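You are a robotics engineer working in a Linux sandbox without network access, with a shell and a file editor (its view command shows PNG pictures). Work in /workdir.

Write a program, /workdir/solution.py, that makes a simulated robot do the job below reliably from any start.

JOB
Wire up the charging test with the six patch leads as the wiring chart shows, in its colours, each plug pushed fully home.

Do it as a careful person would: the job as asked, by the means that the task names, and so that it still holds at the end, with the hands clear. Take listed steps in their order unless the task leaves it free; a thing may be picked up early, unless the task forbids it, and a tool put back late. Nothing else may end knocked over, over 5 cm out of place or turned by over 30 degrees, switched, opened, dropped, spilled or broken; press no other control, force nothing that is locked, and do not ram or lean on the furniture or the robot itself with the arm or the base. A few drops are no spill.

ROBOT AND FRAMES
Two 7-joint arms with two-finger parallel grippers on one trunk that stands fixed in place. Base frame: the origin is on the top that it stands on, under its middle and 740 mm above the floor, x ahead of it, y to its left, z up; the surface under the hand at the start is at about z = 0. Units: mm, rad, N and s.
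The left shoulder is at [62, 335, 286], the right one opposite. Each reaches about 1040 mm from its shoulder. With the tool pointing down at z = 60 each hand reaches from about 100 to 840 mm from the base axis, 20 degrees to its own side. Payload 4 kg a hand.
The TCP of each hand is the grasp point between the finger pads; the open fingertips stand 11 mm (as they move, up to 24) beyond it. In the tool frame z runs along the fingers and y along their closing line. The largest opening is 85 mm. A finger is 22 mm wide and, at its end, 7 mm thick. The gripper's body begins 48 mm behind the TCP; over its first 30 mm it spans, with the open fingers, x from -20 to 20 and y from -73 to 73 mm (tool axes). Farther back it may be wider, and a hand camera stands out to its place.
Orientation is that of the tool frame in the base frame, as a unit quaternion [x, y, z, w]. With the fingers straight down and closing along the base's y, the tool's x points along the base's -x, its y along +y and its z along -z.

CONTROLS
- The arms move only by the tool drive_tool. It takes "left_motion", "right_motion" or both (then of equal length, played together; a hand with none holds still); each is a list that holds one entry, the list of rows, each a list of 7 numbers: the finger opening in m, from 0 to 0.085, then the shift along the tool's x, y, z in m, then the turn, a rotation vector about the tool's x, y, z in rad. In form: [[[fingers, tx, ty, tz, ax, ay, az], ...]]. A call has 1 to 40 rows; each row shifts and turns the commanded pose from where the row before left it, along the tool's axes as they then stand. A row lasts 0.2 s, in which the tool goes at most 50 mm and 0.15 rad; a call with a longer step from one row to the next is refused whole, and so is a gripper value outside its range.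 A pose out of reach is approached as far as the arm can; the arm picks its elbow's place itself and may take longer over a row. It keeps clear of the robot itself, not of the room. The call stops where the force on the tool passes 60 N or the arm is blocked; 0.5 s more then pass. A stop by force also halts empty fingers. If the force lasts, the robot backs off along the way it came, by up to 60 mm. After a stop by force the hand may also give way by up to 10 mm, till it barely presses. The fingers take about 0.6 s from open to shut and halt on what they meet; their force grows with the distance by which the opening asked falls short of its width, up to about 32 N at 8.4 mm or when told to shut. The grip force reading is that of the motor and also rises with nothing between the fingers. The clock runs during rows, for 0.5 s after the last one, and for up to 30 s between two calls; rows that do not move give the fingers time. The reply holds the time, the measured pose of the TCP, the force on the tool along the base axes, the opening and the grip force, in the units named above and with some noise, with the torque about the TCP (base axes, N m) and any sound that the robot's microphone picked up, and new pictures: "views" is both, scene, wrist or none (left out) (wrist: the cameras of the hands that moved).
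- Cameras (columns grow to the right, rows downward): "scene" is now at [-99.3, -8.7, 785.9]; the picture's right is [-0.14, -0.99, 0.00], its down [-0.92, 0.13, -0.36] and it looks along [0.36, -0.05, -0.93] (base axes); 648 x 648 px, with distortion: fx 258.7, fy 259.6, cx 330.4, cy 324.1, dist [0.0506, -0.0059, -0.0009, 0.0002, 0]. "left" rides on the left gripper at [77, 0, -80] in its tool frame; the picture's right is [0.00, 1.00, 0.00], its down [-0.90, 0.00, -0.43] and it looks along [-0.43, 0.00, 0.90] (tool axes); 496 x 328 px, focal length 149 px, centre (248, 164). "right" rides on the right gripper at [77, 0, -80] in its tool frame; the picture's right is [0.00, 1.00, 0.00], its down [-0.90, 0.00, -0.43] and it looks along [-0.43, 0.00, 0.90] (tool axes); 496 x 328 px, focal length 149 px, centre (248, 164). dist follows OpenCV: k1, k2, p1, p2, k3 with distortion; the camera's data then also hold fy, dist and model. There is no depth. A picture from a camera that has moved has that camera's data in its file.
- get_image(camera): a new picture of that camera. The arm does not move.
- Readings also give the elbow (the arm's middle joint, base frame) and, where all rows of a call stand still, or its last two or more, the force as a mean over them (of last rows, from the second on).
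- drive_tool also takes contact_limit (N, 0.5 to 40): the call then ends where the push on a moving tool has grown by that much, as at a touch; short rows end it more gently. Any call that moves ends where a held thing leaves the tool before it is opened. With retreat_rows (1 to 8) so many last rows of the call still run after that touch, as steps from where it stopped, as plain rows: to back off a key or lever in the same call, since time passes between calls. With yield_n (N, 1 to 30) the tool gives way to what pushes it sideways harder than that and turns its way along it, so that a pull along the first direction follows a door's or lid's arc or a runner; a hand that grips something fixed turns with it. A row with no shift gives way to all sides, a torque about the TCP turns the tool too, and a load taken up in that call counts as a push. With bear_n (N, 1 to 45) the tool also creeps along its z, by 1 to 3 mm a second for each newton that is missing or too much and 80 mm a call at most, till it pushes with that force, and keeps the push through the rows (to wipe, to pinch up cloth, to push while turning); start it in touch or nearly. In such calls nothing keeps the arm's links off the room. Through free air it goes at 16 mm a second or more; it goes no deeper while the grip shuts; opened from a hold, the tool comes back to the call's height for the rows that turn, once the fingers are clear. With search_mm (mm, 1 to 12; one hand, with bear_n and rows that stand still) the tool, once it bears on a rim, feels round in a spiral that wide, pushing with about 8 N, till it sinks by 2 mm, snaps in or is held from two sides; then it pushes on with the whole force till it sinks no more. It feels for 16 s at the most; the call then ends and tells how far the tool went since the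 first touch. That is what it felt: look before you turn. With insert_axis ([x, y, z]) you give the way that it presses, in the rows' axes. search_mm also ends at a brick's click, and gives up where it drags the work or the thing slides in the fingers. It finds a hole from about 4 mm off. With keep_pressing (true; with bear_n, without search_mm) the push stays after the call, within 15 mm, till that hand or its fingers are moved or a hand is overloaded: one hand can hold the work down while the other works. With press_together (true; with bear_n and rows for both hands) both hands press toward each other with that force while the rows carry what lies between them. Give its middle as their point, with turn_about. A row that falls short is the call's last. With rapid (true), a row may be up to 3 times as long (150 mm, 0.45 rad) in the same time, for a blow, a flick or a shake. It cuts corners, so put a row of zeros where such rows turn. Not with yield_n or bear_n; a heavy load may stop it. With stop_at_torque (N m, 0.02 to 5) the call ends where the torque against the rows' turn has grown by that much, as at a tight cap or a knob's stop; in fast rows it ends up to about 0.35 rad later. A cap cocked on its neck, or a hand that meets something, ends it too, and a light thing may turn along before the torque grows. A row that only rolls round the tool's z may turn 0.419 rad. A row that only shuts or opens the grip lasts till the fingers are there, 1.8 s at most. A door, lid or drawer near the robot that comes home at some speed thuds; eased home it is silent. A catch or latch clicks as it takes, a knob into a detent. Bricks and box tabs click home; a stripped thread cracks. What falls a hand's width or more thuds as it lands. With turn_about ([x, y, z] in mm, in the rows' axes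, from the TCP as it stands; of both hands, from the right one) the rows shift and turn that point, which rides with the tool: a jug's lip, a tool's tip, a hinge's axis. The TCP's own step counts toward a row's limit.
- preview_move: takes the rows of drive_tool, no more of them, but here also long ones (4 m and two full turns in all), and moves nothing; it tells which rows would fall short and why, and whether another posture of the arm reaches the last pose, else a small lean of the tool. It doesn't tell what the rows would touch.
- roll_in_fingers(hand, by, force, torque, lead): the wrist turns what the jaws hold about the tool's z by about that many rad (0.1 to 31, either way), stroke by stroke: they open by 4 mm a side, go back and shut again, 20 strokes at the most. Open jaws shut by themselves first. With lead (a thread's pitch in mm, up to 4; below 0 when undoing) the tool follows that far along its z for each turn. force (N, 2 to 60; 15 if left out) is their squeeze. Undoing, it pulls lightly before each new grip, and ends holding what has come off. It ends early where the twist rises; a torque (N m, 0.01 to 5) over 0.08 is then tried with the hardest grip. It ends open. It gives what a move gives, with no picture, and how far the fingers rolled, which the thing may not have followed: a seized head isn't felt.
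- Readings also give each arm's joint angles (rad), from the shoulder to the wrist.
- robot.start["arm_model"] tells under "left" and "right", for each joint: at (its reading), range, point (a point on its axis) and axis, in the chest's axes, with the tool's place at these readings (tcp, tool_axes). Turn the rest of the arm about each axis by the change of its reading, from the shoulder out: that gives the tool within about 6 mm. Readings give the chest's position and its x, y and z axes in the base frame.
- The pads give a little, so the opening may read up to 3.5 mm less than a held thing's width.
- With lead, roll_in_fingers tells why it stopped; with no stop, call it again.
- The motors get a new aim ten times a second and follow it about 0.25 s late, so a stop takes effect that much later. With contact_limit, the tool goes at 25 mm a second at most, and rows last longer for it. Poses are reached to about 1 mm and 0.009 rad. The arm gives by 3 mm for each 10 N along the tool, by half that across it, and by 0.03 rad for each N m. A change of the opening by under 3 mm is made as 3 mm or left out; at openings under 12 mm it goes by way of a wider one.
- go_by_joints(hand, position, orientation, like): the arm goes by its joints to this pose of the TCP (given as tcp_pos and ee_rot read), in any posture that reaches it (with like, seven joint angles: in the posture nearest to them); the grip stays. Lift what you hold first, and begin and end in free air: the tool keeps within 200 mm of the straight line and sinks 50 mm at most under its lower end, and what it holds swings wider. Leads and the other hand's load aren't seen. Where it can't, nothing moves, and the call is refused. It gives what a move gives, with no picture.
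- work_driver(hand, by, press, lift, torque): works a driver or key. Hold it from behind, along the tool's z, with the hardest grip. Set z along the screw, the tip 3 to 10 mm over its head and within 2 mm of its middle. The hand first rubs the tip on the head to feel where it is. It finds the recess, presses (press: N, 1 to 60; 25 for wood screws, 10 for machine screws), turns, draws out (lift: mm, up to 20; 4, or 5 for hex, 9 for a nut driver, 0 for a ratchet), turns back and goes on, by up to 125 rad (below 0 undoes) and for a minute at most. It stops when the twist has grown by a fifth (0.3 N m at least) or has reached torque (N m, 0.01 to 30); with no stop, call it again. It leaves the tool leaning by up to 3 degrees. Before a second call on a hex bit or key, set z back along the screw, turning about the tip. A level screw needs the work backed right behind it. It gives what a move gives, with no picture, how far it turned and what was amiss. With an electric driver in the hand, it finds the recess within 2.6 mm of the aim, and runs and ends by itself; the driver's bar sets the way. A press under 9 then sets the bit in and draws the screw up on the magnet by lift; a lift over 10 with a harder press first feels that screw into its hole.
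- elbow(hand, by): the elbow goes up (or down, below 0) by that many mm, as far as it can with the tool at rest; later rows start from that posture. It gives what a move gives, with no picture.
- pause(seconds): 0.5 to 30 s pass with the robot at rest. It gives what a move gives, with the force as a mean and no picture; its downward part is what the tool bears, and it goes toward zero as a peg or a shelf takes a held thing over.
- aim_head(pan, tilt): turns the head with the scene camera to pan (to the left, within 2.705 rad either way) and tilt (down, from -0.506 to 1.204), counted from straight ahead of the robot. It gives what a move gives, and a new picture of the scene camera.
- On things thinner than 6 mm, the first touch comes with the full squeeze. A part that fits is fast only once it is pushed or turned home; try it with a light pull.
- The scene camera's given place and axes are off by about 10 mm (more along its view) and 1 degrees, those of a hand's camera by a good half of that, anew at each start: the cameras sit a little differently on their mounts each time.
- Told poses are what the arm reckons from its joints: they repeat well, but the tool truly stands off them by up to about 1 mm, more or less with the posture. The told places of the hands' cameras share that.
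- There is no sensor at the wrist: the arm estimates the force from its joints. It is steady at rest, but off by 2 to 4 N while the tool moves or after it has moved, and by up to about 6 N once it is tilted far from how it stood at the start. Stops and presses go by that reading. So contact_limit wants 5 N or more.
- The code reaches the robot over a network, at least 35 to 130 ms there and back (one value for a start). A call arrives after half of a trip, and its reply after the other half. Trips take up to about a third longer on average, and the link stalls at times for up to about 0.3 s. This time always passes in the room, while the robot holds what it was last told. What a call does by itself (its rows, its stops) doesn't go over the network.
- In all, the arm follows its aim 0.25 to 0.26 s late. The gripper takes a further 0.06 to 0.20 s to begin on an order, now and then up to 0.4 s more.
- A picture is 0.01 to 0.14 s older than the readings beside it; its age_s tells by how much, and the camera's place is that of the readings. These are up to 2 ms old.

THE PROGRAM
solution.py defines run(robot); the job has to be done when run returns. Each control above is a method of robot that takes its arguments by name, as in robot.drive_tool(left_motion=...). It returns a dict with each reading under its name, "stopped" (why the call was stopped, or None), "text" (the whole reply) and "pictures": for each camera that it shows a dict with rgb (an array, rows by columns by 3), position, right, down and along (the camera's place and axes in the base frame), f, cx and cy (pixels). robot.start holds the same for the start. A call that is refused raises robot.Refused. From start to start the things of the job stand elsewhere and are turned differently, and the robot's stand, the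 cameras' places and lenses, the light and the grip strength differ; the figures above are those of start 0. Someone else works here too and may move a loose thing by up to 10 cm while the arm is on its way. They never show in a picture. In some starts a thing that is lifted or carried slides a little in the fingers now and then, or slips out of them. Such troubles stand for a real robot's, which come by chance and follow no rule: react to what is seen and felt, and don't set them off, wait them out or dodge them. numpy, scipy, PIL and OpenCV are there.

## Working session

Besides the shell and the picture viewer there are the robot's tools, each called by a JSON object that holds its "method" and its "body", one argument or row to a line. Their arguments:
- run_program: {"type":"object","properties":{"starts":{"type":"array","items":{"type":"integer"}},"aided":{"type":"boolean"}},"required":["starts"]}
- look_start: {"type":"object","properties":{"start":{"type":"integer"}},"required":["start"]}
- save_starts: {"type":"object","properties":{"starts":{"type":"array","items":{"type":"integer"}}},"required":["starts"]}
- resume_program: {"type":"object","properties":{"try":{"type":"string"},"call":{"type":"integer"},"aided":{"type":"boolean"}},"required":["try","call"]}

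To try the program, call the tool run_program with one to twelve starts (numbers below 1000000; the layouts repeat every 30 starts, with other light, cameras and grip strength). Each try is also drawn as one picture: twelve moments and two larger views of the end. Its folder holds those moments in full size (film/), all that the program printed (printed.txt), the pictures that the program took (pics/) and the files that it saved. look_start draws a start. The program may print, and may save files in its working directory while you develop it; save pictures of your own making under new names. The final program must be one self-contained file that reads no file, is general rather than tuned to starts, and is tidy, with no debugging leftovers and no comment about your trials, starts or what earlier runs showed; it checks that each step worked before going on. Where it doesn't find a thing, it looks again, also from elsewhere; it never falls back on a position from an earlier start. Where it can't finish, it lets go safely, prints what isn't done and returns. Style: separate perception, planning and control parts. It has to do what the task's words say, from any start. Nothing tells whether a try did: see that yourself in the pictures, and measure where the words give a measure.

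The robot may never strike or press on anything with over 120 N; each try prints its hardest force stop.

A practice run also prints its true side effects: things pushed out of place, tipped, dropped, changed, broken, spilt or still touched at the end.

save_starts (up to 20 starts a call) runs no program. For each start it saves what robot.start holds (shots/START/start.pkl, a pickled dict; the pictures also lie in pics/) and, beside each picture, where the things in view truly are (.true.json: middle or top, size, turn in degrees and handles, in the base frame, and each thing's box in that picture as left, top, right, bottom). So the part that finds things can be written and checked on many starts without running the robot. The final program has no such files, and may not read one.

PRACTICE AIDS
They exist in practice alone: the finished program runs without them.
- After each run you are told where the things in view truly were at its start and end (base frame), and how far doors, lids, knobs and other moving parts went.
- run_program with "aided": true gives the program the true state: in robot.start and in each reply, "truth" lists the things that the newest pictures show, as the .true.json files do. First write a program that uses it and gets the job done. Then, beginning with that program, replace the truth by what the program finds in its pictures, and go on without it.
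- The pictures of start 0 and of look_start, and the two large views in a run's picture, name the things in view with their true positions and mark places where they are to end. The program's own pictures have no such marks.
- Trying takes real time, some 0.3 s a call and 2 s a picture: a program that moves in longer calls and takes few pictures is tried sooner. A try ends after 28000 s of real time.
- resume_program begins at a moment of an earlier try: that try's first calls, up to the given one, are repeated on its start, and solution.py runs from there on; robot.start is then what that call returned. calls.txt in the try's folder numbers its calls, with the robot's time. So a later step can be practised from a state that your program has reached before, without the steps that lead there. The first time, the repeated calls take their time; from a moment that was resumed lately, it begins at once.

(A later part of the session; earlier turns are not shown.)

```bash
cd /workdir && cat src/10_base.py src/20_panel.py
```

```text
"""Wires up the charging test with six patch leads.

Lengths are in mm and angles in rad, in the robot's base frame. Places on the bench are also given
in the frame of the instrument row: u along it from the charger's minus socket, out from its front
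toward the robot, z up from the bench.
"""
import contextlib
import itertools
from collections import Counter, namedtuple

import cv2
import numpy as np
from scipy.optimize import least_squares
from scipy.spatial import cKDTree
from scipy.spatial.transform import Rotation

rad = np.radians
UP = np.array([0.0, 0.0, 1.0])
HANDS = ('left', 'right')

# ======================================================================================================
# The job and its things
# ======================================================================================================

SOCKETS = {'charger -': 0, 'charger +': 44, 'switch IN': 134, 'switch OUT': 174,
           'ammeter A': 238, 'ammeter COM': 267, 'ammeter V': 296,
           'bank +': 356, 'bank -': 392, 'bank S-': 428, 'bank S+': 464,
           'voltmeter A': 524, 'voltmeter COM': 553, 'voltmeter V': 582}
SOCKET_U = np.array(list(SOCKETS.values()), float)
SOCKET_HEIGHT = 50.0
CHART = (('red', 'charger +', 'switch IN'), ('red', 'switch OUT', 'ammeter A'), ('red', 'ammeter COM', 'bank +'),
         ('black', 'charger -', 'bank -'), ('blue', 'bank S-', 'voltmeter COM'), ('yellow', 'bank S+', 'voltmeter V'))
COLOURS = ('red', 'yellow', 'blue', 'black')
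INSTRUMENTS = {'charger': (-40, 90, 122), 'switch': (112, 198, 118), 'ammeter': (223, 311, 162),
               'bank': (336, 484, 110), 'voltmeter': (509, 597, 162)}  # from u, to u, height
WALL_U = 860.0

# A plug along its own axis, from its middle: the pin's tip, the body's two ends, the boot's end.
TIP, FRONT, REAR, TAIL = 30.0, 12.0, -18.0, -30.0
BODY_RADIUS, BOOT_RADIUS, CORD_RADIUS = 6.0, 4.5, 2.2
PIN_LENGTH, STANDS_OUT = TIP - FRONT, FRONT - TAIL
LOOP_REACH = 160.0  # how far from the panel the loop of a wired short lead reaches
CORD_LENGTH = {'red': 240.0, 'yellow': 240.0, 'blue': 240.0, 'black': 560.0}

# The robot. The right arm is the mirror image of the left one.
SIDE = {'left': 1.0, 'right': -1.0}
SHOULDER = np.array([60.0, 330.0, 285.7])
UPPER_ARM, FOREARM, WRIST_TO_TCP = 420.8, 314.4, 309.5
ARM_RADIUS, MAST_RADIUS, MAST_FOOT_RADIUS, MAST_FOOT_HEIGHT = 48.0, 25.0, 70.0, 145.0
CAMERA_IN_TOOL = np.array([77.0, 0.0, -80.0])

# ======================================================================================================
# Geometry
# ======================================================================================================


def unit(v):
    v = np.asarray(v, float)
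    return v / np.maximum(np.linalg.norm(v, axis=-1, keepdims=True), 1e-9)


def wrap(angle):
    return (angle + np.pi) % (2 * np.pi) - np.pi


def heading(yaw):
    return np.array([np.cos(yaw), np.sin(yaw), 0.0])


def turn(rotation_vector):
    return cv2.Rodrigues(np.asarray(rotation_vector, float))[0]


def turn_between(axes, other):
    """The rotation vector, in the first axes, that turns them into the other ones."""
    return Rotation.from_matrix(axes.T @ other).as_rotvec()


def tool_axes(yaw, tilt=0.0, roll=0.0):
    """Fingers down and the camera behind them, facing yaw; the fingertips lead by tilt."""
    c, s = np.cos(tilt), np.sin(tilt)
    return turn([0, 0, yaw]) @ turn([roll, 0, 0]) @ np.array([[-c, 0, s], [0, 1, 0], [-s, 0, -c]])


def lean_of(axes):
    """The yaw, tilt and roll from which tool_axes makes these axes."""
    side = axes[:, 1]
    yaw, roll = np.arctan2(-side[0], side[1]), np.arcsin(np.clip(side[2], -1, 1))
    ahead = heading(yaw)
    return yaw, np.arctan2(ahead @ axes[:, 2], -ahead @ axes[:, 0]), roll


def grid(origin, across, down, columns, rows):
    return origin + np.arange(columns)[None, :, None] * across + np.arange(rows)[:, None, None] * down


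class Pose(namedtuple('Pose', 'position axes')):
    def shifted(self, by):
        return Pose(self.position + by, self.axes)

    def to_base(self, points):
        return self.position + np.asarray(points, float) @ self.axes.T

    def to_tool(self, points):
        return (np.asarray(points, float) - self.position) @ self.axes


class Panel:
    """The common front of the instrument row, and the colour of the plug in each socket that has one."""

    def __init__(self, x, y, yaw):
        self.values, self.yaw = np.array([x, y, yaw]), yaw
        self.origin = np.array([x, y, 0.0])
        self.inward, self.along = heading(yaw), heading(yaw - np.pi / 2)
        self.sockets = self.at(SOCKET_U, 0, SOCKET_HEIGHT)
        self.plugged = {}

    def at(self, u, out, z=0.0):
        u, out, z = (np.asarray(v, float)[..., None] for v in (u, out, z))
        return self.origin + u * self.along - out * self.inward + z * UP

    def local(self, points):
        offset = np.asarray(points, float) - self.origin
        return offset @ self.along, -offset @ self.inward, offset[..., 2]

    def socket(self, name, out=0.0):
        return self.at(SOCKETS[name], out, SOCKET_HEIGHT)

    def depth_in_loops(self, points, spans):
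        """How deep each point lies under loops of cord that stand on these spans of u; below 0 outside."""
        u, out, _ = self.local(points)
        depths = [50 - np.hypot(np.maximum(np.abs(u - (a + b) / 2) - abs(b - a) / 2 + 30, 0), np.maximum(out - LOOP_REACH + 50, 0))
                  for a, b in spans]
        return np.max(depths, 0) if depths else np.full(u.shape, -np.inf)

    def loops(self, links):
        """The spans of u between the plugs that these links have in their sockets."""
        ends = [[SOCKETS[socket] for socket in link[1:] if socket in self.plugged] for link in links]
        return [(min(us), max(us)) for us in ends if us]


# ======================================================================================================
# Perception: cameras and the instrument row
# ======================================================================================================


class View:
    """A picture and its camera, corrected by the mount's error (shift and turn in the camera's axes)."""

    def __init__(self, picture, mount=np.zeros(6)):
        self.rgb = picture['rgb']
        self.focal = np.array([picture['f'], picture.get('fy', picture['f'])])
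        self.centre = np.array([picture['cx'], picture['cy']]) - 0.5
        self.distortion = picture.get('dist')
        told = np.stack([picture['right'], picture['down'], picture['along']], 1)
        self.position = picture['position'] + told @ mount[:3]
        self.axes = told @ turn(mount[3:])

    def project(self, points):
        seen = (np.asarray(points, float) - self.position) @ self.axes
        xy = seen[..., :2] / np.maximum(seen[..., 2:], 1e-3)
        if self.distortion is not None:
            k1, k2, p1, p2, k3 = self.distortion
            x, y = np.clip(xy[..., 0], -2, 2), np.clip(xy[..., 1], -2, 2)
            r2 = x * x + y * y
            gain = 1 + r2 * (k1 + r2 * (k2 + r2 * k3))
            xy = np.stack([x * gain + 2 * p1 * x * y + p2 * (r2 + 2 * x * x),
                           y * gain + p1 * (r2 + 2 * y * y) + 2 * p2 * x * y], -1)
        return np.clip(xy * self.focal + self.centre, -5000, 5000)

    def cast(self, points, origin, normal):
        """Where the lines of sight through the points meet a plane."""
        rays = np.asarray(points, float) - self.position
        return self.position + rays * ((origin - self.position) @ normal / (rays @ normal))[..., None]

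    def sample(self, points, image=None, smoothing=cv2.INTER_LINEAR):
        """The picture, or an image of its size, at a two-dimensional array of points."""
        pixels = self.project(points).astype(np.float32)
        return cv2.remap(self.rgb if image is None else image, pixels[..., 0], pixels[..., 1], smoothing)


def instrument_marks():
    """Places (u, out, z) with the colour that they must show (+1) or must not show (-1)."""
    marks = []
    for name, colour in (('ammeter', 0), ('voltmeter', 1), ('bank', 2)):
        first, last, height = INSTRUMENTS[name]
        for u in np.linspace(first + 6, last - 6, 6):
            marks += [(u, -6, height, colour, 1), (u, -22, height, colour, 1), (u, 12, 0, colour, -1)]
            if name == 'bank':
                marks += [(u, 0, 10, colour, 1), (u, 0, 25, colour, 1)]
            else:
                marks += [(u, -60, height, colour, -1), (u, 0, height - 45, colour, -0.3)]
        marks += [(u, -6, height, colour, -1) for u in (first - 8, last + 8)]
    return np.array(marks)


def instrument_colours(rgb, bench):
    """How much each pixel looks like the ammeter, the voltmeter and the bank, from 0 to 1."""
    red, green, blue = np.moveaxis(np.log((rgb + 8.0) / (bench + 8.0)), -1, 0)
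    warm, pale = red - green, blue - green
    return np.dstack([np.clip(-pale / 0.3 - 1, 0, 1) * np.clip(2.5 - warm / 0.16, 0, 1),
                      np.clip(warm / 0.16 - 1.8, 0, 1) * np.clip(1 - pale / 0.1, 0, 1),
                      np.clip((blue - red) / 0.4 - 1.2, 0, 1)]).astype(np.float32)


def find_panel(view, xs, ys, yaws):
    """The best of the given poses of the instrument row by its colours, and how well it fits (up to 1)."""
    floor = grid(np.array([160.0, -250, 0]), np.array([10.0, 0, 0]), np.array([0, 10.0, 0]), 20, 50)
    shown = view.sample(floor).reshape(-1, 3)
    colours = instrument_colours(view.rgb, np.median(shown[shown.any(1)], 0))
    marks = instrument_marks()
    shifts = np.array([(x, y, 0) for x in xs for y in ys], float)
    best = (-np.inf, None)
    for yaw in yaws:
        points = shifts[:, None] + Panel(0, 0, yaw).at(*marks[:, :3].T)
        scores = view.sample(points, colours)[:, np.arange(len(marks)), marks[:, 3].astype(int)] @ marks[:, 4]
        if scores.max() > best[0]:
            best = (scores.max(), Panel(*shifts[scores > scores.max() - 0.5].mean(0)[:2], yaw))
    return best[1], best[0] / (marks[:, 4] > 0).sum()


def ring_score(image, per_mm):
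    """The share of the colour variation within 10 mm of each pixel that is the same all round it."""
    reach = int(10 * per_mm)
    radius = np.hypot(*np.mgrid[-reach:reach + 1, -reach:reach + 1]) / per_mm
    image = image.astype(np.float32)
    disc = (radius < 10).astype(np.float32)
    mean = cv2.filter2D(image, -1, disc / disc.sum())
    spread = (cv2.filter2D(image * image, -1, disc / disc.sum()) - mean * mean).sum(2)
    explained = 0
    for inner in range(10):
        ring = ((radius >= inner) & (radius < inner + 1)).astype(np.float32)
        ring_mean = cv2.filter2D(image, -1, ring / ring.sum())
        explained = explained + ring.sum() / disc.sum() * ((ring_mean - mean) ** 2).sum(2)
    return explained / (spread + 100)


def peak_offset(before, peak, after):
    return 0.5 * (before - after) / min(before - 2 * peak + after, -1e-9)


def find_rings(view, panel, slack):
    """The middles of all socket rings that show within slack of the row of sockets."""
    per_mm, margin = 2, slack + 12
    points = grid(panel.at(-margin, 0, SOCKET_HEIGHT + margin), panel.along / per_mm, -UP / per_mm,
                  int((SOCKET_U[-1] + 2 * margin) * per_mm), int(2 * margin * per_mm))
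    score = ring_score(view.sample(points, smoothing=cv2.INTER_CUBIC), per_mm)
    peaks = (score == cv2.dilate(score, np.ones((21, 21)))) & (score > 0.68)
    peaks[[0, -1]] = peaks[:, [0, -1]] = False
    return np.array([points[row, column] + panel.along * peak_offset(*score[row, column - 1:column + 2]) / per_mm
                     - UP * peak_offset(*score[row - 1:row + 2, column]) / per_mm
                     for row, column in zip(*np.nonzero(peaks))]).reshape(-1, 3)


def find_sockets(view, panel, slack):
    """The pixel of each socket (by its number) that shows, where the row may be off by up to slack."""
    rings = find_rings(view, panel, slack)
    foot = panel.at(panel.local(view.position)[0], 0)
    tolerance = 2.0 if slack > 10 else 2.5
    best, found = 0, {}
    for depth, swing in itertools.product(np.arange(-slack, slack + 1, 2.5), np.linspace(-1, 1, 7) * slack / 700):
        moved = Panel(*(foot + depth * panel.inward + turn(swing * UP) @ (panel.origin - foot))[:2], panel.yaw + swing)
        offsets = view.cast(rings, moved.origin, moved.inward)[:, None] - moved.sockets
        shifts = offsets[(np.linalg.norm(offsets, axis=2) < slack) & (np.abs(offsets[..., 2]) < 16)]
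        agreement = np.maximum(1 - (np.linalg.norm(offsets - shifts[:, None, None], axis=3) / tolerance) ** 2, 0)
        scores = agreement.sum((1, 2))
        if len(scores) and scores.max() > best:
            best = scores.max()
            found = {int(socket): view.project(rings[ring]) for ring, socket in np.argwhere(agreement[scores.argmax()])}
    return found


def adjust(panel, sightings):
    """Fits the panel and both hand cameras' mounts to sightings (hand, picture, found sockets).

    Returns the panel, the mounts and the typical misfit in pixels.
    """
    def pixel_errors(values):
        sockets = Panel(*values[:3]).sockets
        mounts = dict(zip(HANDS, values[3:15].reshape(2, 6)))
        errors = []
        for (hand, picture, found), slip in zip(sightings, values[15:].reshape(-1, 6)):
            view = View(picture, mounts[hand] + slip * [0.3, 0.3, 0.3, 0.0007, 0.0007, 0.0007])
            errors.append((view.project(sockets[list(found)]) - list(found.values())).ravel())
        return np.concatenate(errors)

    def misfit(values):
        mounts = values[3:15].reshape(2, 6) / [5, 5, 7, 0.01, 0.01, 0.01]
        return np.concatenate([pixel_errors(values) / 0.15, mounts.ravel(), values[15:]])

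    fit = least_squares(misfit, np.r_[panel.values, np.zeros(12 + 6 * len(sightings))], loss='soft_l1', x_scale='jac')
    return Panel(*fit.x[:3]), dict(zip(HANDS, fit.x[3:15].reshape(2, 6))), np.median(np.abs(pixel_errors(fit.x)))
```

```bash
cd /workdir && cat src/30_leads.py
```

```text
# ======================================================================================================
# Perception: leads on the bench
# ======================================================================================================

X_STEP, Y_STEP = np.eye(3)[:2]
CORD_STEP = 4.0  # between the points along a cord
# By what share each colour darkens the bench in red, green and blue.
DARKENING = np.array([[0.12, 0.80, 0.72], [0.04, 0.18, 0.78], [0.80, 0.48, 0.06], [0.80, 0.78, 0.72]], np.float32)
FINGER_OUTLINE = np.array([(x, side * y, z) for x, y, z in ((11, 23, 25), (18, 38, -15), (20, 68, -56), (-20, 68, -56))
                           for side in (-1, 1)], float)


class Plug(namedtuple('Plug', 'colour centre yaw score')):
    """A plug that lies on the bench with its pin toward yaw. With a score of 0 it wasn't seen, only its cord."""
    WIDTH, READS = 2 * BODY_RADIUS, (9.5, 14.0)  # READS: the opening of fingers that hold it

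    def at(self, along, across=0.0):
        along, across = (np.asarray(v, float)[..., None] for v in (along, across))
        return self.centre + along * heading(self.yaw) + across * heading(self.yaw + np.pi / 2)

    def spine(self):
        return self.at(np.arange(TAIL, TIP + 1, 4))


class Bight(Plug):
    """A place on a cord that runs along yaw there."""
    WIDTH, READS = 2 * CORD_RADIUS, (0.8, 4.5)

    def spine(self):
        return self.at(np.arange(-20, 21, 4))


class Lead(namedtuple('Lead', 'colour plugs cord socket')):
    """A lead's loose plugs, points along its cord from the first plug on, and the socket that it hangs from."""

    def spine(self):
        return np.vstack([self.cord] + [plug.spine() for plug in self.plugs])

    def curl(self, plug):
        """1 if the cord bends round to the plug's right, -1 if to its left."""
        runs = np.diff(self.cord, axis=0)
        bend = wrap(np.diff(np.arctan2(runs[:, 1], runs[:, 0]))).sum()
        return 1 if (bend > 0) == (plug is self.plugs[0]) else -1


def pillar(x, y, radius, height):
    angles = np.linspace(0, 2 * np.pi, 20)
    return np.array([(x + radius * np.cos(a), y + radius * np.sin(a), z) for a in angles for z in (0, height)])


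def hidden_by(view, solid, points):
    """Which of the points, all at one height, lie behind or within a convex solid as the camera sees it."""
    height = points[0, 0, 2]
    solid = solid.copy()
    solid[:, 2] = np.minimum(solid[:, 2], height + 0.8 * (view.position[2] - height))
    outline = view.cast(solid, height * UP, UP) - points[0, 0]
    mask = np.zeros(points.shape[:2], np.uint8)
    cv2.fillConvexPoly(mask, cv2.convexHull(np.round(outline[:, 1::-1]).astype(np.int32)), 1)
    return mask > 0


def sharpness(view, pose, panel, points):
    """With how many pixels a millimetre of the bench shows at each point; 0 where it doesn't show."""
    in_picture = np.zeros(view.rgb.shape[:2], np.uint8)
    in_picture[2:-2, 2:-2] = 1
    fingers = view.project(pose.to_base(FINGER_OUTLINE))
    fingers = np.vstack([fingers, fingers + [0, 400]])
    cv2.fillConvexPoly(in_picture, cv2.convexHull(fingers.astype(np.int32)), 0)
    rays = points - view.position
    depth = rays @ view.axes[:, 2]
    u, out, _ = panel.local(points)
    shows = (view.sample(points, in_picture, cv2.INTER_NEAREST) > 0) & (depth > 20)
    shows &= ((out > 3) | (u < -50) | (u > 610)) & (out > -60) & (u > -285) & (u < WALL_U) & (points[..., 0] > -45)
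    solids = [pillar(0, 0, ARM_RADIUS + 5, 100), pillar(-20, 0, 95, MAST_FOOT_HEIGHT).clip([-150, -42, 85], [75, 42, 150])]
    solids += [pillar(SHOULDER[0], side * SHOULDER[1], ARM_RADIUS + 4, 330) for side in (-1, 1)]
    for first, last, height in INSTRUMENTS.values():
        solids.append(np.array([panel.at(a, b, c) for a in (first - 3, last + 3) for b in (2, -60) for c in (0, height + 2)]))
        if height > 150:
            solids.append(np.array([panel.at(a, b, c) for a in (first + 20, last - 20) for b in (15, 0) for c in (70, 116)]))
    for socket in panel.plugged:
        solids.append(np.array([panel.socket(socket, out) + side * panel.along + rise * UP
                                for out in (0, STANDS_OUT - 6) for side in (-9, 9) for rise in (-7, 7)]))
    for solid in solids:
        shows &= ~hidden_by(view, solid, points)
    fineness = view.focal[0] * -rays[..., 2] / (np.maximum(depth, 20) * np.linalg.norm(rays, axis=2))
    return np.where(shows & (fineness > 0.3), fineness, 0).astype(np.float32)


def blur_within(image, mask, sigma):
    """The image smoothed from the pixels of the mask alone, and how much of them there is about."""
    weight = cv2.GaussianBlur(mask.astype(np.float32), (0, 0), sigma)[..., None]
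    return cv2.GaussianBlur(image * mask[..., None], (0, 0), sigma) / (weight + 1e-6), weight


def bare_bench(image, shows):
    """The top view with everything narrow painted over, and by what share each pixel is a narrow dip."""
    dimmest = (blur_within(image, shows, 0.8)[0] / np.median(image[shows], 0)).min(2) * shows
    disc = cv2.getStructuringElement(cv2.MORPH_ELLIPSE, (21, 21))
    around = cv2.erode(np.where(shows, cv2.dilate(dimmest, disc), 9).astype(np.float32), disc)
    dip = (1 - dimmest / (around + 1e-6)) * shows
    bare = shows & (cv2.dilate((dip > 0.28).astype(np.uint8), np.ones((5, 5))) == 0)
    (near, weight), (far, _) = blur_within(image, bare, 3.5), blur_within(image, bare, 10)
    share = np.clip(weight / 0.15, 0, 1)
    return share * near + (1 - share) * far + 1e-3, dip


def colour_cover(image, shows):
    """How much of each pixel of a top view each lead colour covers, and how well lit it is (up to 1)."""
    image = image.astype(np.float32) + 6
    bench, dip = bare_bench(image, shows)
    ratio = image / bench
    darker = 1 - ratio / np.maximum(ratio.max(2, keepdims=True), 1)
    hue = unit(DARKENING - 0.45 * DARKENING.mean(1, keepdims=True))
    likeness = (darker - 0.45 * darker.mean(2, keepdims=True)) @ hue.T
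    amount = darker @ (DARKENING / (DARKENING ** 2).sum(1, keepdims=True)).T
    brownish = (ratio[..., 0] - ratio[..., 2]) / (ratio.mean(2) + 0.1)
    amount[..., -1] = np.minimum(amount[..., -1], dip / 0.7) * np.clip(1.4 - 4 * brownish, 0.3, 1)
    ahead = (likeness - np.sort(likeness, 2)[..., -2:].mean(2, keepdims=True)) / (np.abs(likeness).max(2, keepdims=True) + 0.02)
    cover = np.clip(amount, 0, 1) * np.clip(0.5 + 15 * ahead, 0, 1) * shows[..., None]
    light = bench[..., 1] / np.percentile(bench[..., 1][shows], 70)
    return cover.astype(np.float32), cv2.erode(np.where(shows, np.minimum(light, 1), 1).astype(np.float32), np.ones((15, 15)))


class Ground:
    """A top view of part of the bench at one height, a pixel for each millimetre: the cover of each colour."""

    def __init__(self, corner, size):
        self.corner = np.array(corner, float)
        self.cover = np.zeros((*size, len(COLOURS)), np.float32)
        self.sharpness = np.zeros(size, np.float32)
        self.fresh = True  # nothing was moved since all of it was last unseen

    def add(self, view, pose, panel):
        """Takes over what the view shows about as well as it is known, or better."""
        middle = np.clip((view.position - self.corner)[:2].astype(int), 0, self.sharpness.shape)
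        low, high = np.maximum(middle - 420, 0), np.minimum(middle + 420, self.sharpness.shape)
        window = np.s_[low[0]:high[0], low[1]:high[1]]
        points = grid(self.corner + [*low, 0], Y_STEP, X_STEP, *(high - low)[::-1])
        fineness = sharpness(view, pose, panel, points)
        if not fineness.any():
            return
        cover, light = colour_cover(view.sample(points, smoothing=cv2.INTER_CUBIC), fineness > 0)
        from_edge = cv2.distanceTransform((fineness > 0).astype(np.uint8), cv2.DIST_L2, 3)
        fineness *= (0.6 + 0.4 * light) * np.minimum(0.7 + from_edge / 40, 1)
        better = fineness > 0.9 * self.sharpness[window]
        self.cover[window][better], self.sharpness[window][better] = cover[better], fineness[better]

    def near(self, points, reach):
        """The mask of the cells within reach of any of the points."""
        mask = np.zeros(self.sharpness.shape, np.uint8)
        for row, column in np.round(np.reshape(points, (-1, 3)) - self.corner)[:, :2].astype(int).tolist():
            cv2.circle(mask, (column, row), int(reach), 1, -1)
        return mask > 0

    def forget(self, points=None, reach=0):
        """Marks the ground round the points, or all of it, as unseen."""
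        stale = np.s_[:] if points is None else self.near(points, reach)
        self.cover[stale], self.sharpness[stale], self.fresh = 0, 0, points is None

    def read(self, image, points):
        cells = (np.asarray(points, float) - self.corner).astype(np.float32)
        flat = cells.reshape(-1, 3)
        flat = np.vstack([flat, np.zeros((-len(flat) % 256, 3), np.float32)]).reshape(-1, 256, 3)
        values = cv2.remap(image, flat[..., 1], flat[..., 0], cv2.INTER_LINEAR)
        return values.reshape(-1, *image.shape[2:])[:cells.size // 3].reshape(cells.shape[:-1] + image.shape[2:])

    def taken(self):
        """1 where something lies, 0 elsewhere."""
        return (cv2.GaussianBlur(self.cover.max(2), (0, 0), 0.8) > 0.42).astype(np.float32)

    def layer(self, colour):
        return np.ascontiguousarray(self.cover[..., COLOURS.index(colour)])

    def points_of(self, mask):
        return self.corner + np.pad(np.argwhere(mask), ((0, 0), (0, 1)))


def plug_scores(ground, layer, centres, yaws):
    """How much like a plug the layer looks for each pair of a centre and a yaw (near 1 for a clean one)."""
    ahead = np.stack([np.cos(yaws), np.sin(yaws), 0 * yaws], -1)[:, None]
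    aside = np.cross(UP, ahead)

    def cover_at(places):
        return ground.read(layer, centres[:, None] + places[:, :1] * ahead + places[:, 1:2] * aside).mean(1)

    def cover(along, across):
        return cover_at(np.array(list(itertools.product(along, across)), float))

    quarters = [cover(along, side * np.array([2.5, 4.3])) for along in ((-16, -12, -8, -5), (-1, 2, 6, 10)) for side in (-1, 1)]
    body = 0.5 * np.mean(quarters, 0) + 0.5 * np.min(quarters, 0)
    fan = [[FRONT * X_STEP + reach * heading(angle) for reach in (21, 26, 31)] for angle in rad(np.arange(-42, 43, 7))]
    runs_on = np.max([cover_at(np.array(ray)) for ray in fan], 0)
    return (body - 0.25 * runs_on + 0.2 * cover((-20, -23, -26), (-1, 1)) + 0.1 * cover((-30, -33, -36), (0,))
            - 0.7 * cover(np.arange(REAR - 6, FRONT + 1, 5), (-11, -9, 9, 11))
            - 0.45 * cover(FRONT + np.array([3, 5, 8]), (-5, -3.5, 3.5, 5)) - 0.2 * cover((-26, -29, -32), (-6, 6))) / 1.15


def find_plugs(ground, colour, least=0.42):
    """The plugs of this colour that lie on the ground, the clearest first."""
    layer = ground.layer(colour)
    thickness = cv2.GaussianBlur(layer, (0, 0), 3.5)
    seeds = ground.points_of((thickness > 0.42) & (thickness >= cv2.dilate(thickness, np.ones((7, 7)))))
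    coarse = np.array(list(itertools.product(np.arange(-15, 19, 3.0), (-2, 0, 2), rad(np.arange(0, 360, 12)))))
    fine = np.array(list(itertools.product(np.arange(-2, 2.1, 1), np.arange(-1.5, 1.6, 0.75), rad(np.arange(-8, 9, 2)))))
    found = []
    for seed in seeds:
        plug = Plug(colour, seed, 0.0, 0.0)
        for trials in (coarse, fine):
            yaws = plug.yaw + trials[:, 2]
            ahead = np.stack([np.cos(yaws), np.sin(yaws), 0 * yaws], -1)
            centres = plug.centre + trials[:, :1] * ahead + trials[:, 1:2] * np.cross(UP, ahead)
            scores = plug_scores(ground, layer, centres, yaws)
            best = scores.argmax()
            plug = Plug(colour, np.r_[centres[best, :2], BODY_RADIUS], wrap(yaws[best]), scores[best])
        found.append(plug)
    plugs = []
    for plug in sorted(found, key=lambda plug: -plug.score):
        body = plug.at([REAR, -8, 2, FRONT - 2])
        if plug.score > least and all(gap_between(body, other.at(np.arange(TAIL, FRONT, 3))) > 8 for other in plugs):
            plugs.append(plug)
    return plugs


def gap_between(points, others):
    """The least distance, seen from above, between two sets of points."""
    if not len(points) or not len(others):
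        return np.inf
    return cKDTree(others[:, :2]).query(points[:, :2])[0].min()


def cord_courses(ground, plug):
    """Follows the plug's cord step by step; yields the likeliest courses so far, their headings and costs."""
    bends, width = np.array([-0.42, -0.26, -0.12, 0, 0.12, 0.26, 0.42]), 400
    own = ground.layer(plug.colour)
    layer = np.maximum(np.minimum(cv2.GaussianBlur(own, (0, 0), 0.8) / 0.45, 1),
                       np.where(ground.sharpness > 0, 0.6 * (ground.cover.sum(2) - own), 0.55)).astype(np.float32)
    courses = plug.at(TAIL)[None, None]
    angles, costs = np.array([plug.yaw + np.pi]), np.zeros(1)
    for _ in range(int(1.15 * CORD_LENGTH[plug.colour] / CORD_STEP)):
        parents = np.repeat(np.arange(len(angles)), len(bends))
        angles = (angles[:, None] + bends).ravel()
        places = courses[parents, -1] + CORD_STEP * np.stack([np.cos(angles), np.sin(angles), 0 * angles], 1)
        costs = (costs[:, None] + 2.5 * bends ** 2).ravel() + 1 - ground.read(layer, places)
        order = np.argsort(costs)
        cells = np.round(np.c_[places[:, :2] / 1.5, wrap(angles) / 0.15]).astype(np.int64) @ [1 << 24, 1 << 10, 1]
        kept = order[np.sort(np.unique(cells[order], return_index=True)[1])[:width]]
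        angles, costs = angles[kept], costs[kept]
        courses = np.concatenate([courses[parents[kept]], places[kept, None]], 1)
        yield courses, angles, costs


def follow_cord(ground, plug):
    """The plug's cord for as far as it shows well."""
    return min(((costs[0] - 0.5 * courses.shape[1], courses[0]) for courses, _, costs in cord_courses(ground, plug)),
               key=lambda entry: entry[0])[1]


def trace_cord(ground, plug, ends):
    """For each of the ends (plugs) how badly the plug's cord leads there, and its course."""
    length = CORD_LENGTH[plug.colour]
    best = [(np.inf, None)] * len(ends)
    for courses, angles, costs in cord_courses(ground, plug) if ends else ():
        run = (courses.shape[1] - 1) * CORD_STEP
        for index, end in enumerate(ends) if run > 0.7 * length else ():
            parallax = 2 + end.centre[2] / 3
            totals = (costs + (np.linalg.norm((courses[:, -1] - end.at(TAIL))[:, :2], axis=1) / parallax) ** 2
                      + 3 * wrap(angles - end.yaw) ** 2 + ((run - length) / (0.06 * length)) ** 2)
            if totals.min() < best[index][0]:
                best[index] = (totals.min(), courses[totals.argmin()])
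    return [(cost * CORD_STEP / length, course) for cost, course in best]


def guess_lead(ground, plugged, socket):
    """The lead that hangs from a socket, by its cord alone."""
    steps = int(CORD_LENGTH[plugged.colour] / CORD_STEP)
    courses, angles, _ = next(itertools.islice(cord_courses(ground, plugged), steps, None))
    plug = Plug(plugged.colour, (courses[0, -1] - TAIL * heading(angles[0])) * [1, 1, 0] + BODY_RADIUS * UP, wrap(angles[0]), 0.0)
    return Lead(plug.colour, (plug,), courses[0, ::-1] * [1, 1, 0] + plug.centre * UP, socket)


def find_leads(ground, panel, colour, loose, sockets):
    """The leads of one colour: so many loose ones, and those that hang from the sockets."""
    loops = panel.loops(link for link in CHART if link[0] == colour)
    plugs = [plug for plug in find_plugs(ground, colour) if plug.score > 0.75 or panel.depth_in_loops(plug.centre, loops) < -30]
    plugs = plugs[:2 * loose + len(sockets) + 3]
    ends = plugs + [Plug(colour, panel.socket(socket, FRONT), panel.yaw, 3.0) for socket in sockets]
    links = {}
    for first, plug in enumerate(plugs):
        for second, (cost, course) in enumerate(trace_cord(ground, plug, ends[first + 1:]), first + 1):
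            within_reach = np.linalg.norm(plug.at(TAIL) - ends[second].at(TAIL)) < CORD_LENGTH[colour] + 15
            if cost < 0.45 or within_reach and (second >= len(plugs) or colour != 'red'):
                links[first, second] = (1 - min(cost, 0.8) + plug.score + ends[second].score,
                                        course if cost < 0.45 else None)
    choices = [choice for size in range(loose + len(sockets) + 1) for choice in itertools.combinations(links, size)
               if len(set(itertools.chain(*choice))) == 2 * size and sum(b < len(plugs) for _, b in choice) <= loose]
    chosen = max(choices, key=lambda choice: sum(links[pair][0] for pair in choice))
    leads = [Lead(colour, (plugs[a], plugs[b]), links[a, b][1], None) if b < len(plugs) else
             Lead(colour, (plugs[a],), links[a, b][1], sockets[b - len(plugs)]) for a, b in chosen]
    singles = [plug for index, plug in enumerate(plugs) if plug.score > 0.6 and not any(index in pair for pair in chosen)]
    leads += [Lead(colour, (plug,), None, None) for plug in singles[:loose - sum(len(lead.plugs) == 2 for lead in leads)]]
    leads += [guess_lead(ground, end, socket) for end, socket in zip(ends[len(plugs):], sockets)
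              if socket not in [lead.socket for lead in leads]]
    return [lead._replace(cord=follow_cord(ground, lead.plugs[0])) if lead.cord is None else lead for lead in leads]


def plug_outlines(centre, axis):
    """Points round the ends of the plug's body and boot."""
    aside = unit(np.cross(UP, axis))
    angles = np.linspace(0, 2 * np.pi, 24, endpoint=False)[:, None]
    circle = np.cos(angles) * aside + np.sin(angles) * np.cross(axis, aside)
    return [np.vstack([centre + along * axis + radius * circle for along, radius in ends]) for ends in (
        ((FRONT, BODY_RADIUS), (REAR, BODY_RADIUS)), ((REAR, BOOT_RADIUS), (TAIL, CORD_RADIUS)))]


def silhouette(outlines, size, blur):
    """How much of each pixel the convex outlines (columns and rows) cover."""
    finer = 6
    image = np.zeros((size[0] * finer, size[1] * finer), np.uint8)
    for outline in outlines:
        corners = np.round(((outline + 0.5) * finer - 0.5) * 16).astype(np.int32)
        cv2.fillConvexPoly(image, cv2.convexHull(corners), 255, cv2.LINE_8, 4)
    return cv2.GaussianBlur(cv2.resize(image.astype(np.float32) / 255, size[::-1], interpolation=cv2.INTER_AREA), (0, 0), blur)


def descend(cost, start, steps, rounds=4):
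    """The values near start with the least cost, by steps that are halved in each round."""
    best, least = np.array(start, float), cost(np.array(start, float))
    for scale in 0.5 ** np.arange(rounds):
        for _ in range(12):
            trials = [best + sign * scale * step for step in steps for sign in (-1, 1)]
            costs = [cost(trial) for trial in trials]
            if min(costs) >= least:
                break
            best, least = trials[int(np.argmin(costs))], min(costs)
    return best, least


def outline_misfit(view, ground, plug):
    """Rates the plug's outline against a ground that was made from this view alone.

    Returns a function of a shift along, a shift across and a turn: 0 for a perfect fit, 1 or more for none.
    """
    points = grid(plug.at(-40, -20), heading(plug.yaw), heading(plug.yaw + np.pi / 2), 70, 41)
    on_ground = view.cast(points, ground.corner, UP)
    cover = ground.read(ground.layer(plug.colour), on_ground)
    covered = 1 - np.clip(ground.read(ground.cover, on_ground).sum(2) - cover, 0, 1)
    weight = covered * (ground.read(ground.sharpness, on_ground) > 0.2)
    weight[:, :12] = 0
    if plug.colour == 'black':
        weight[17:24, 50:] = 0
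    frame = np.stack([heading(plug.yaw), heading(plug.yaw + np.pi / 2)], 1)

    def misfit(values):
        outlines = plug_outlines(plug.at(*values[:2]), heading(plug.yaw + values[2]))
        shape = silhouette([(view.cast(outline, plug.centre, UP) - points[0, 0]) @ frame for outline in outlines], cover.shape, 1.0)
        gain = np.clip((weight * shape * cover).sum() / ((weight * shape * shape).sum() + 1e-6), 0.5, 1.2)
        return ((weight * (cover - gain * shape) ** 2).sum() + 1e-3) / ((weight * cover ** 2).sum() + 1e-3)

    return misfit


def ground_round(view, pose, panel, point):
    """A small ground, made from this view alone, round the place where the point shows."""
    ground = Ground([*(view.cast(point, BODY_RADIUS * UP, UP)[:2] - 90), BODY_RADIUS], (180, 180))
    ground.add(view, pose, panel)
    return ground


def measure_plug(view, ground, plug):
    """The plug's place refined by fitting its outline."""
    values, _ = descend(outline_misfit(view, ground, plug), np.zeros(3), np.diag([1.6, 1.2, 0.06]))
    return plug._replace(centre=plug.at(*values[:2]), yaw=wrap(plug.yaw + values[2]))


def shortfall(view, pose, panel, socket):
    """How far the plug in the socket is from being home; infinite if no plug shows there."""
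    ground = ground_round(view, pose, Panel(*panel.values), panel.socket(socket, FRONT))
    short, shifts = 0.0, np.arange(-8, 8.1, 0.5)
    for _ in range(3):
        misfit = outline_misfit(view, ground, Plug(panel.plugged[socket], panel.socket(socket, FRONT + short), panel.yaw, 0))
        least, shift = min((misfit([-shift, across, 0]), shift) for shift in shifts for across in (-1, 0, 1))
        short += shift
        if abs(shift) < 3:
            break
    note('   short', socket, short, least)
    return short if least < 0.75 else np.inf
```

```bash
cd /workdir && cat src/70_hand.py src/80_bench.py src/90_job.py
```

```text
# ======================================================================================================
# Control: one hand
# ======================================================================================================

OPEN, AJAR, SHUT = 26.0, 19.0, 0.0
SNAG = 12.0  # N


class Trouble(Exception):
    """A step didn't work."""


class NoWay(Trouble):
    """The hand can't get to a pose, and hasn't moved."""


class Hand:
    """Moves one hand and keeps its latest readings and its commanded pose (aim)."""

    def __init__(self, robot, name):
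        self.robot, self.name = robot, name
        self.opening, self.mount, self.parked, self.sounds = 85.0, np.zeros(6), False, ''
        self.note(robot.start)
        self.aim, self.settled, self.trail = self.pose, 0, []

    def note(self, reply):
        self.reply = reply
        self.pose = Pose(np.array(reply[f'{self.name}_tcp_pos'], float),
                         Rotation.from_quat(reply[f'{self.name}_ee_rot']).as_matrix())
        self.force = np.array(reply[f'{self.name}_ft_force'], float)
        self.width, self.joints = reply[f'{self.name}_gripper_width'], reply[f'{self.name}_joint angles']
        self.elbow = np.array(reply[f'{self.name}_elbow'], float)
        self.sounds += f' {reply.get("heard") or ""}'.rstrip()

    def contorted(self):
        """Whether the arm has wandered from the elbow-up posture: its shoulder tipped back, or its elbow far inward."""
        return self.joints[1] < -0.3 or self.joints[2] > 0.9

    def rows(self, poses):
        return [[self.opening / 1000, *((b.position - a.position) @ a.axes / 1000).tolist(),
                 *turn_between(a.axes, b.axes).tolist()] for a, b in zip([self.aim] + poses, poses)]

    def steps(self, way, step):
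        """The way cut into one pose for each row."""
        poses = []
        for a, b in zip([self.aim] + way, way):
            shift, spin = b.position - a.position, turn_between(a.axes, b.axes)
            count = int(max(np.linalg.norm(shift) / (step + 0.5), np.linalg.norm(spin) / 0.145)) + 1
            poses += [Pose(a.position + share * shift, a.axes @ turn(share * spin))
                      for share in np.arange(1, count + 1) / count]
        return poses

    def drive(self, way, step=40.0, rest=0, picture=False, **options):
        """Drives along the way, step mm a row, and rests for some rows; False if the robot stopped it."""
        poses = self.steps(way, step)
        poses += [poses[-1] if poses else self.aim] * rest
        while poses:
            now, width = poses[:40], self.width
            try:
                self.note(self.robot.drive_tool(**{f'{self.name}_motion': [self.rows(now)]}, **options,
                                                views='wrist' if picture and len(poses) <= 40 else 'none'))
            except self.robot.Refused as refusal:
                raise Trouble(f'the {self.name} hand refused a move ({refusal})') from refusal
            stopped, done, self.aim = self.reply['stopped'], len(now), now[-1]
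            if stopped:
                done = 1 + int(np.argmin([np.linalg.norm(np.r_[pose.position - self.pose.position,
                                                               200 * turn_between(pose.axes, self.pose.axes)]) for pose in now]))
                self.aim, self.settled = self.pose, 0
            self.trail += now[:done]
            if stopped and not ('left the tool' in stopped and abs(self.width - width) < 1.5):
                return False
            poses = self.steps(poses[done:], step) if stopped else poses[done:]
        return True

    def move(self, way, step=40.0, picture=False):
        """Drives through free air and makes sure that the hand arrives. A cord that snags stops it."""
        for _ in range(3):
            finished = self.drive(way, step, int(picture), picture, **({'contact_limit': SNAG} if self.opening == SHUT else {}))
            shift, spin = self.pose.position - self.aim.position, turn_between(self.aim.axes, self.pose.axes)
            arrived = np.linalg.norm(shift) < 2.5 and np.linalg.norm(spin) < 0.025
            self.settled = self.settled + 1 if arrived else 1
            share = max(1 / self.settled, 0.2)
            self.aim = Pose(self.aim.position + share * shift, self.aim.axes @ turn(share * spin))
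            if finished and arrived:
                return
            if not finished or np.linalg.norm(shift) > 15 or np.linalg.norm(self.force) > SNAG:
                break
            way = way[-1:]
        raise Trouble(f'the {self.name} hand did not get to {way[-1].position.round()}: {self.reply["stopped"]}')

    def can_drive(self, way):
        """Whether the robot itself expects to follow the way."""
        way = way[::-1][::len(way) // 40 + 1][::-1]
        try:
            return 'fall short' not in self.robot.preview_move(**{f'{self.name}_motion': [self.rows(way)]})['text']
        except self.robot.Refused:
            return False

    def swing(self, pose):
        """Goes to a pose in free air by the joints, into the elbow-up posture; False if it can't."""
        try:
            self.note(self.robot.go_by_joints(hand=self.name, position=pose.position.tolist(),
                                              orientation=Rotation.from_matrix(pose.axes).as_quat().tolist(),
                                              like=posture(self.name, pose, 0.2).joints.tolist()))
        except self.robot.Refused:
            return False
        self.aim, self.settled = self.pose, 0
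        return np.linalg.norm(self.pose.position - pose.position) < 10

    def raise_elbow(self):
        with contextlib.suppress(self.robot.Refused):
            self.note(self.robot.elbow(hand=self.name, by=100))

    def grip(self, opening, picture=False):
        if opening != self.opening:
            self.opening = opening
            self.drive([], rest=4 if opening == SHUT else 2, picture=picture)

    def picture(self):
        """The picture at the present pose."""
        if self.name not in self.reply.get('pictures', {}):
            self.reply = dict(self.reply, pictures=self.robot.get_image(camera=self.name)['pictures'])
        return self.reply['pictures'][self.name]

    def view(self):
        return View(self.picture(), self.mount)


# ======================================================================================================
# Control: getting about and looking
# ======================================================================================================

# Poses for calibrating the left hand's camera (y, out, z, then yaw, tilt and roll in degrees).
FIRST_SIGHT_POSES = ((-50, 100, 150, 0, 40, 0), (-70, 95, 135, 0, 25, 0), (-130, 90, 130, 0, 30, 0), (0, 85, 170, 15, 25, 0))
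CALIBRATION_POSES = ((-50, 75, 100, 0, 30, 0), (-60, 65, 140, 0, 45, 15), (-120, 60, 130, 0, 10, 0),
                     (-30, 65, 95, 35, 30, 0), (-120, 65, 95, -25, 30, 0), (-150, 75, 100, 0, 35, -20))
# Poses of the left hand: out of the other's way, high over the bench, and ready to work.
PARKED = Pose(np.array([480.0, 330.0, 715.0]), tool_axes(rad(90), 0, rad(-45)))
ALOFT = Pose(np.array([420.0, 220.0, 420.0]), tool_axes(rad(60)))
READY = Pose(np.array([300.0, 0.0, CRUISE_HEIGHT + 60]), tool_axes(rad(20)))
SURVEY_HEIGHT, INSPECTION_HEIGHT, CLOSE_HEIGHT = 240.0, 210.0, 170.0  # of the camera
CLEAR_HEIGHT = 90.0  # of the TCP, with the fingers over all plugs and cords
ELBOW_ROOM = 180.0  # that a wandering elbow is to keep from the wall


class Bench:
    """Both hands, of which one works while the other is parked, and the instrument row."""

    def __init__(self, robot):
        self.robot = robot
        self.hands = {name: Hand(robot, name) for name in HANDS}
        self.panel, self.ground, self.sightings = None, None, []

    def swing(self, hand, goal):
        """Takes the hand by its joints to a pose in free air (given for the left hand), if need be by way of another."""
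        if hand.pose.position[2] < CRUISE_HEIGHT + 40:
            hand.drive([at_height(hand.aim, CRUISE_HEIGHT + 45)])
        mirror = np.array([1, SIDE[hand.name], 1])
        for way in ([goal], [ALOFT, goal], [READY, goal]):
            if all(hand.swing(Pose(pose.position * mirror, pose.axes * np.outer(mirror, mirror))) for pose in way):
                hand.parked = goal is PARKED
                return
        raise Trouble(f'the {hand.name} arm finds no way to or from the bench')

    def park(self, hand):
        if not hand.parked:
            self.swing(hand, PARKED)

    def take(self, name):
        """The named hand, ready to work, with the other one out of the way."""
        for other in self.hands.values():
            if other.name != name or other.contorted():
                self.park(other)
        hand = self.hands[name]
        if hand.parked:
            self.swing(hand, READY)
        hand.grip(OPEN)
        return hand

    def follow(self, hand, way, step, picture):
        """Moves along the way. An upright upper arm lets its elbow wander, so by the wall it goes in short stages."""
        def from_wall(point):
            return WALL_U - self.panel.local(point)[0]

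        wanders = min(hand.joints[1], *(upper_arm_lean(hand.name, pose) for pose in way)) < 0.3
        stage = 2 if wanders and from_wall(shoulder_of(hand.name)) < UPPER_ARM + ARM_RADIUS else len(way)
        for first in range(0, len(way), stage):
            if stage < len(way) and from_wall(hand.elbow) < ELBOW_ROOM:
                hand.raise_elbow()
            hand.move(way[first:first + stage], step, picture and first + stage >= len(way))

    def travel(self, hand, goal, lowest=0.0, step=40.0, picture=False, tether=None):
        for way in itertools.islice(routes(hand.name, hand.aim, goal, self.panel, lowest, tether), 8):
            if hand.can_drive(way):
                return self.follow(hand, way, step, picture)
        raise NoWay(f'the {hand.name} hand has no way to {goal.position.round()}')

    def visit(self, hand, pose):
        """Takes the empty hand to a pose for a picture; False if it can't get there."""
        try:
            if ease(hand.name, pose, self.panel) > 0:
                self.travel(hand, pose, lowest=CLEAR_HEIGHT, picture=True)
                return True
        except NoWay:
            pass
        return False

    def find_instruments(self):
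        """Finds the instrument row roughly with the scene camera."""
        picture = self.robot.start['pictures']['scene']
        for pan in (0.0, -0.4, 0.4, None):
            self.panel, fit = find_panel(View(picture), np.arange(280, 560, 5), np.arange(40, 460, 5),
                                         rad(np.arange(-16, 17, 2)))
            if fit > 0.65:
                return
            if pan is not None:
                for hand in self.hands.values():
                    self.park(hand)
                picture = self.robot.aim_head(pan=pan, tilt=1.1)['pictures']['scene']
        raise Trouble('the instruments were not found')

    def sight_sockets(self, hand, slack, least):
        """Adds the sockets in the hand's picture to the sightings and fits the panel and mounts anew."""
        found = find_sockets(hand.view(), self.panel, slack)
        if len(found) < least:
            return False
        sightings = self.sightings + [(hand.name, hand.picture(), found)]
        panel, mounts, misfit = adjust(self.panel, sightings)
        if misfit > 0.4:
            return False
        self.panel, self.sightings = panel, sightings
        for name, mount in mounts.items():
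            self.hands[name].mount = mount
        return True

    def calibrate(self, name):
        """Measures the sockets and the hand camera's mount from several sides."""
        hand, side = self.take(name), SIDE[name]

        def pose_at(y, out, z, yaw, tilt, roll):
            u = self.panel.local([self.panel.origin[0], side * y, 0])[0]
            return Pose(self.panel.at(u, out, z), tool_axes(self.panel.yaw + side * rad(yaw), rad(tilt), side * rad(roll)))

        for values in FIRST_SIGHT_POSES:
            if not self.sightings and self.visit(hand, pose_at(*values)):
                self.sight_sockets(hand, slack=55, least=6)
        good = 0
        for further, (y, out, *rest) in itertools.product((0, 25, -12), CALIBRATION_POSES if self.sightings else ()):
            if good < len(CALIBRATION_POSES) and self.visit(hand, pose_at(y, out + further, *rest)):
                good += self.sight_sockets(hand, *((20, 5) if good < 3 else (8, 3)))
        if good < 3:
            raise Trouble(f'the {name} camera did not find the sockets')

    def prepare(self):
        self.find_instruments()
        for hand in self.hands.values():
            self.park(hand)
        for name in HANDS[::-1]:
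            self.calibrate(name)
        self.ground = Ground([-45, self.panel.origin[1] - WALL_U, 4], (int(self.panel.origin[0]) + 105, 1150))

    def look(self, hand, target, height, yaw=None):
        """A view from above the target, or None if this hand can't get there."""
        yaw = lean_of(hand.aim.axes)[0] if yaw is None else yaw
        for pose in look_poses(hand.name, self.panel, target * [1, 1, 0], height, yaw)[:4]:
            if self.visit(hand, pose):
                self.ground.add(hand.view(), hand.pose, self.panel)
                return hand.view()
        return None

    def survey(self):
        """Looks at those parts of the bench that haven't been seen since they last changed."""
        cell = 10
        points = grid(self.ground.corner, cell * Y_STEP, cell * X_STEP, *(np.array(self.ground.sharpness.shape[::-1]) // cell))
        u, out, _ = self.panel.local(points)
        wanted = (out > 20) & (u > -170) & (u < 760) & (points[..., 0] > 70)
        wanted &= fixture_gap(self.panel, points.reshape(-1, 3)).reshape(u.shape) > 20
        footprint = cv2.getStructuringElement(cv2.MORPH_ELLIPSE, (21, 21)).astype(np.float32)
        for name in sorted(HANDS, key=lambda name: self.hands[name].parked):
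            untried = wanted.copy()
            while True:
                missing = (untried & (self.ground.read(self.ground.sharpness, points) < 0.3)).astype(np.float32)
                if cv2.blur(missing, (5, 5)).max() < 0.35:
                    break
                gain = cv2.filter2D(missing, -1, footprint, borderType=cv2.BORDER_CONSTANT) + 0.3 * cv2.blur(missing, (7, 7)) * 49
                gain *= (out > 75) / (1 + np.linalg.norm(points - self.hands[name].aim.position * [1, 1, 0], axis=2) / 900)
                target = points[np.unravel_index(gain.argmax(), gain.shape)]
                if look_poses(name, self.panel, target * [1, 1, 0], SURVEY_HEIGHT, 0):
                    self.look(self.take(name), target, SURVEY_HEIGHT)
                    wanted &= np.linalg.norm(points - target, axis=2) > 60
                untried &= np.linalg.norm(points - target, axis=2) > 100

    def leads(self):
        """The leads that aren't wired yet, and whether all their loose plugs were found."""
        found = []
        for colour in COLOURS:
            plugged = [[socket for socket in sockets if socket in self.panel.plugged] for wanted, *sockets in CHART if wanted == colour]
            if any(len(sockets) < 2 for sockets in plugged):
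                found += find_leads(self.ground, self.panel, colour, plugged.count([]), [sockets[0] for sockets in plugged if len(sockets) == 1])
        return found, sum(plug.score > 0 for lead in found for plug in lead.plugs) + len(self.panel.plugged) == 2 * len(CHART)

# ======================================================================================================
# The job
# ======================================================================================================

MOST_STEPS = 60


def let_go(bench):
    """Brings the working hand back to an empty state above the bench."""
    for hand in bench.hands.values():
        if hand.parked:
            continue
        if hand.opening == SHUT and hand.width > 2 and hand.pose.position[2] > 35:
            away = max(80 - bench.panel.local(hand.pose.position)[1], 0)
            hand.drive([hand.aim.shifted(-away * bench.panel.inward)], step=10, contact_limit=20)
            hand.drive([at_height(hand.aim, 15)], step=5, contact_limit=6)
        hand.grip(max(hand.opening, OPEN))
        come_clear(hand)


def next_step(bench, setbacks, lays):
    """Looks over the bench, anew if something is missing, and plans the next step."""
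    for last_try in (False, False, True):
        bench.survey()
        leads, complete = bench.leads()
        working = min(HANDS, key=lambda name: bench.hands[name].parked)
        if complete or bench.ground.fresh or last_try:
            step = Planner(Layout(bench.ground, bench.panel, leads, setbacks, working), lays).next_step()
            if step.cost < np.inf:
                return step
        bench.ground.forget()
    return NO_STEP


def carry_out(bench, step):
    """Takes the step and marks the ground that it may have changed as unseen."""
    spine = step.lead.spine()
    try:
        (insert if isinstance(step, Insert) else lay)(bench, step)
    except Misplaced:
        bench.ground.forget(spine, 110)
        hand = bench.hands[step.grasp.hand]
        bench.ground.add(hand.view(), hand.pose, bench.panel)
        raise
    except Trouble:
        bench.ground.forget(spine, 110)
        raise
    bench.ground.forget(spine, 45)


def wire(bench):
    """Works until all is wired or nothing more can be done; returns the sockets whose plug isn't home."""
    setbacks, lays, pops = [], Counter(), 0
    for _ in range(MOST_STEPS):
        step, heard = NO_STEP, sum(hand.sounds.count('pop') for hand in bench.hands.values())
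        try:
            if heard > pops or len(bench.panel.plugged) == 2 * len(CHART):
                pops, loose = heard, secure(bench, bench.panel.plugged)
                if len(bench.panel.plugged) == 2 * len(CHART):
                    return loose
            step = next_step(bench, setbacks, lays)
            if step is NO_STEP:
                break
            lays[step.lead.colour] += isinstance(step, Lay)
            carry_out(bench, step)
            if isinstance(step, Insert):
                lays.clear()
        except Trouble as trouble:
            print(f'Trying again: {trouble}.')
            if step.handle:
                setbacks.append((step.handle.centre, step.grasp))
            let_go(bench)
    return secure(bench, bench.panel.plugged)


def run(robot):
    bench, loose = Bench(robot), []
    try:
        bench.prepare()
        loose = wire(bench)
        for hand in bench.hands.values():
            bench.park(hand)
    except Trouble as trouble:
        print(f'Stopped: {trouble}.')
        with contextlib.suppress(Trouble):
            let_go(bench)
    plugged = bench.panel.plugged if bench.panel else {}
    for colour, *sockets in CHART:
        for socket in sockets:
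            if socket not in plugged or socket in loose:
                print(f'Not done: the {colour} plug for {socket} is not home.')
```

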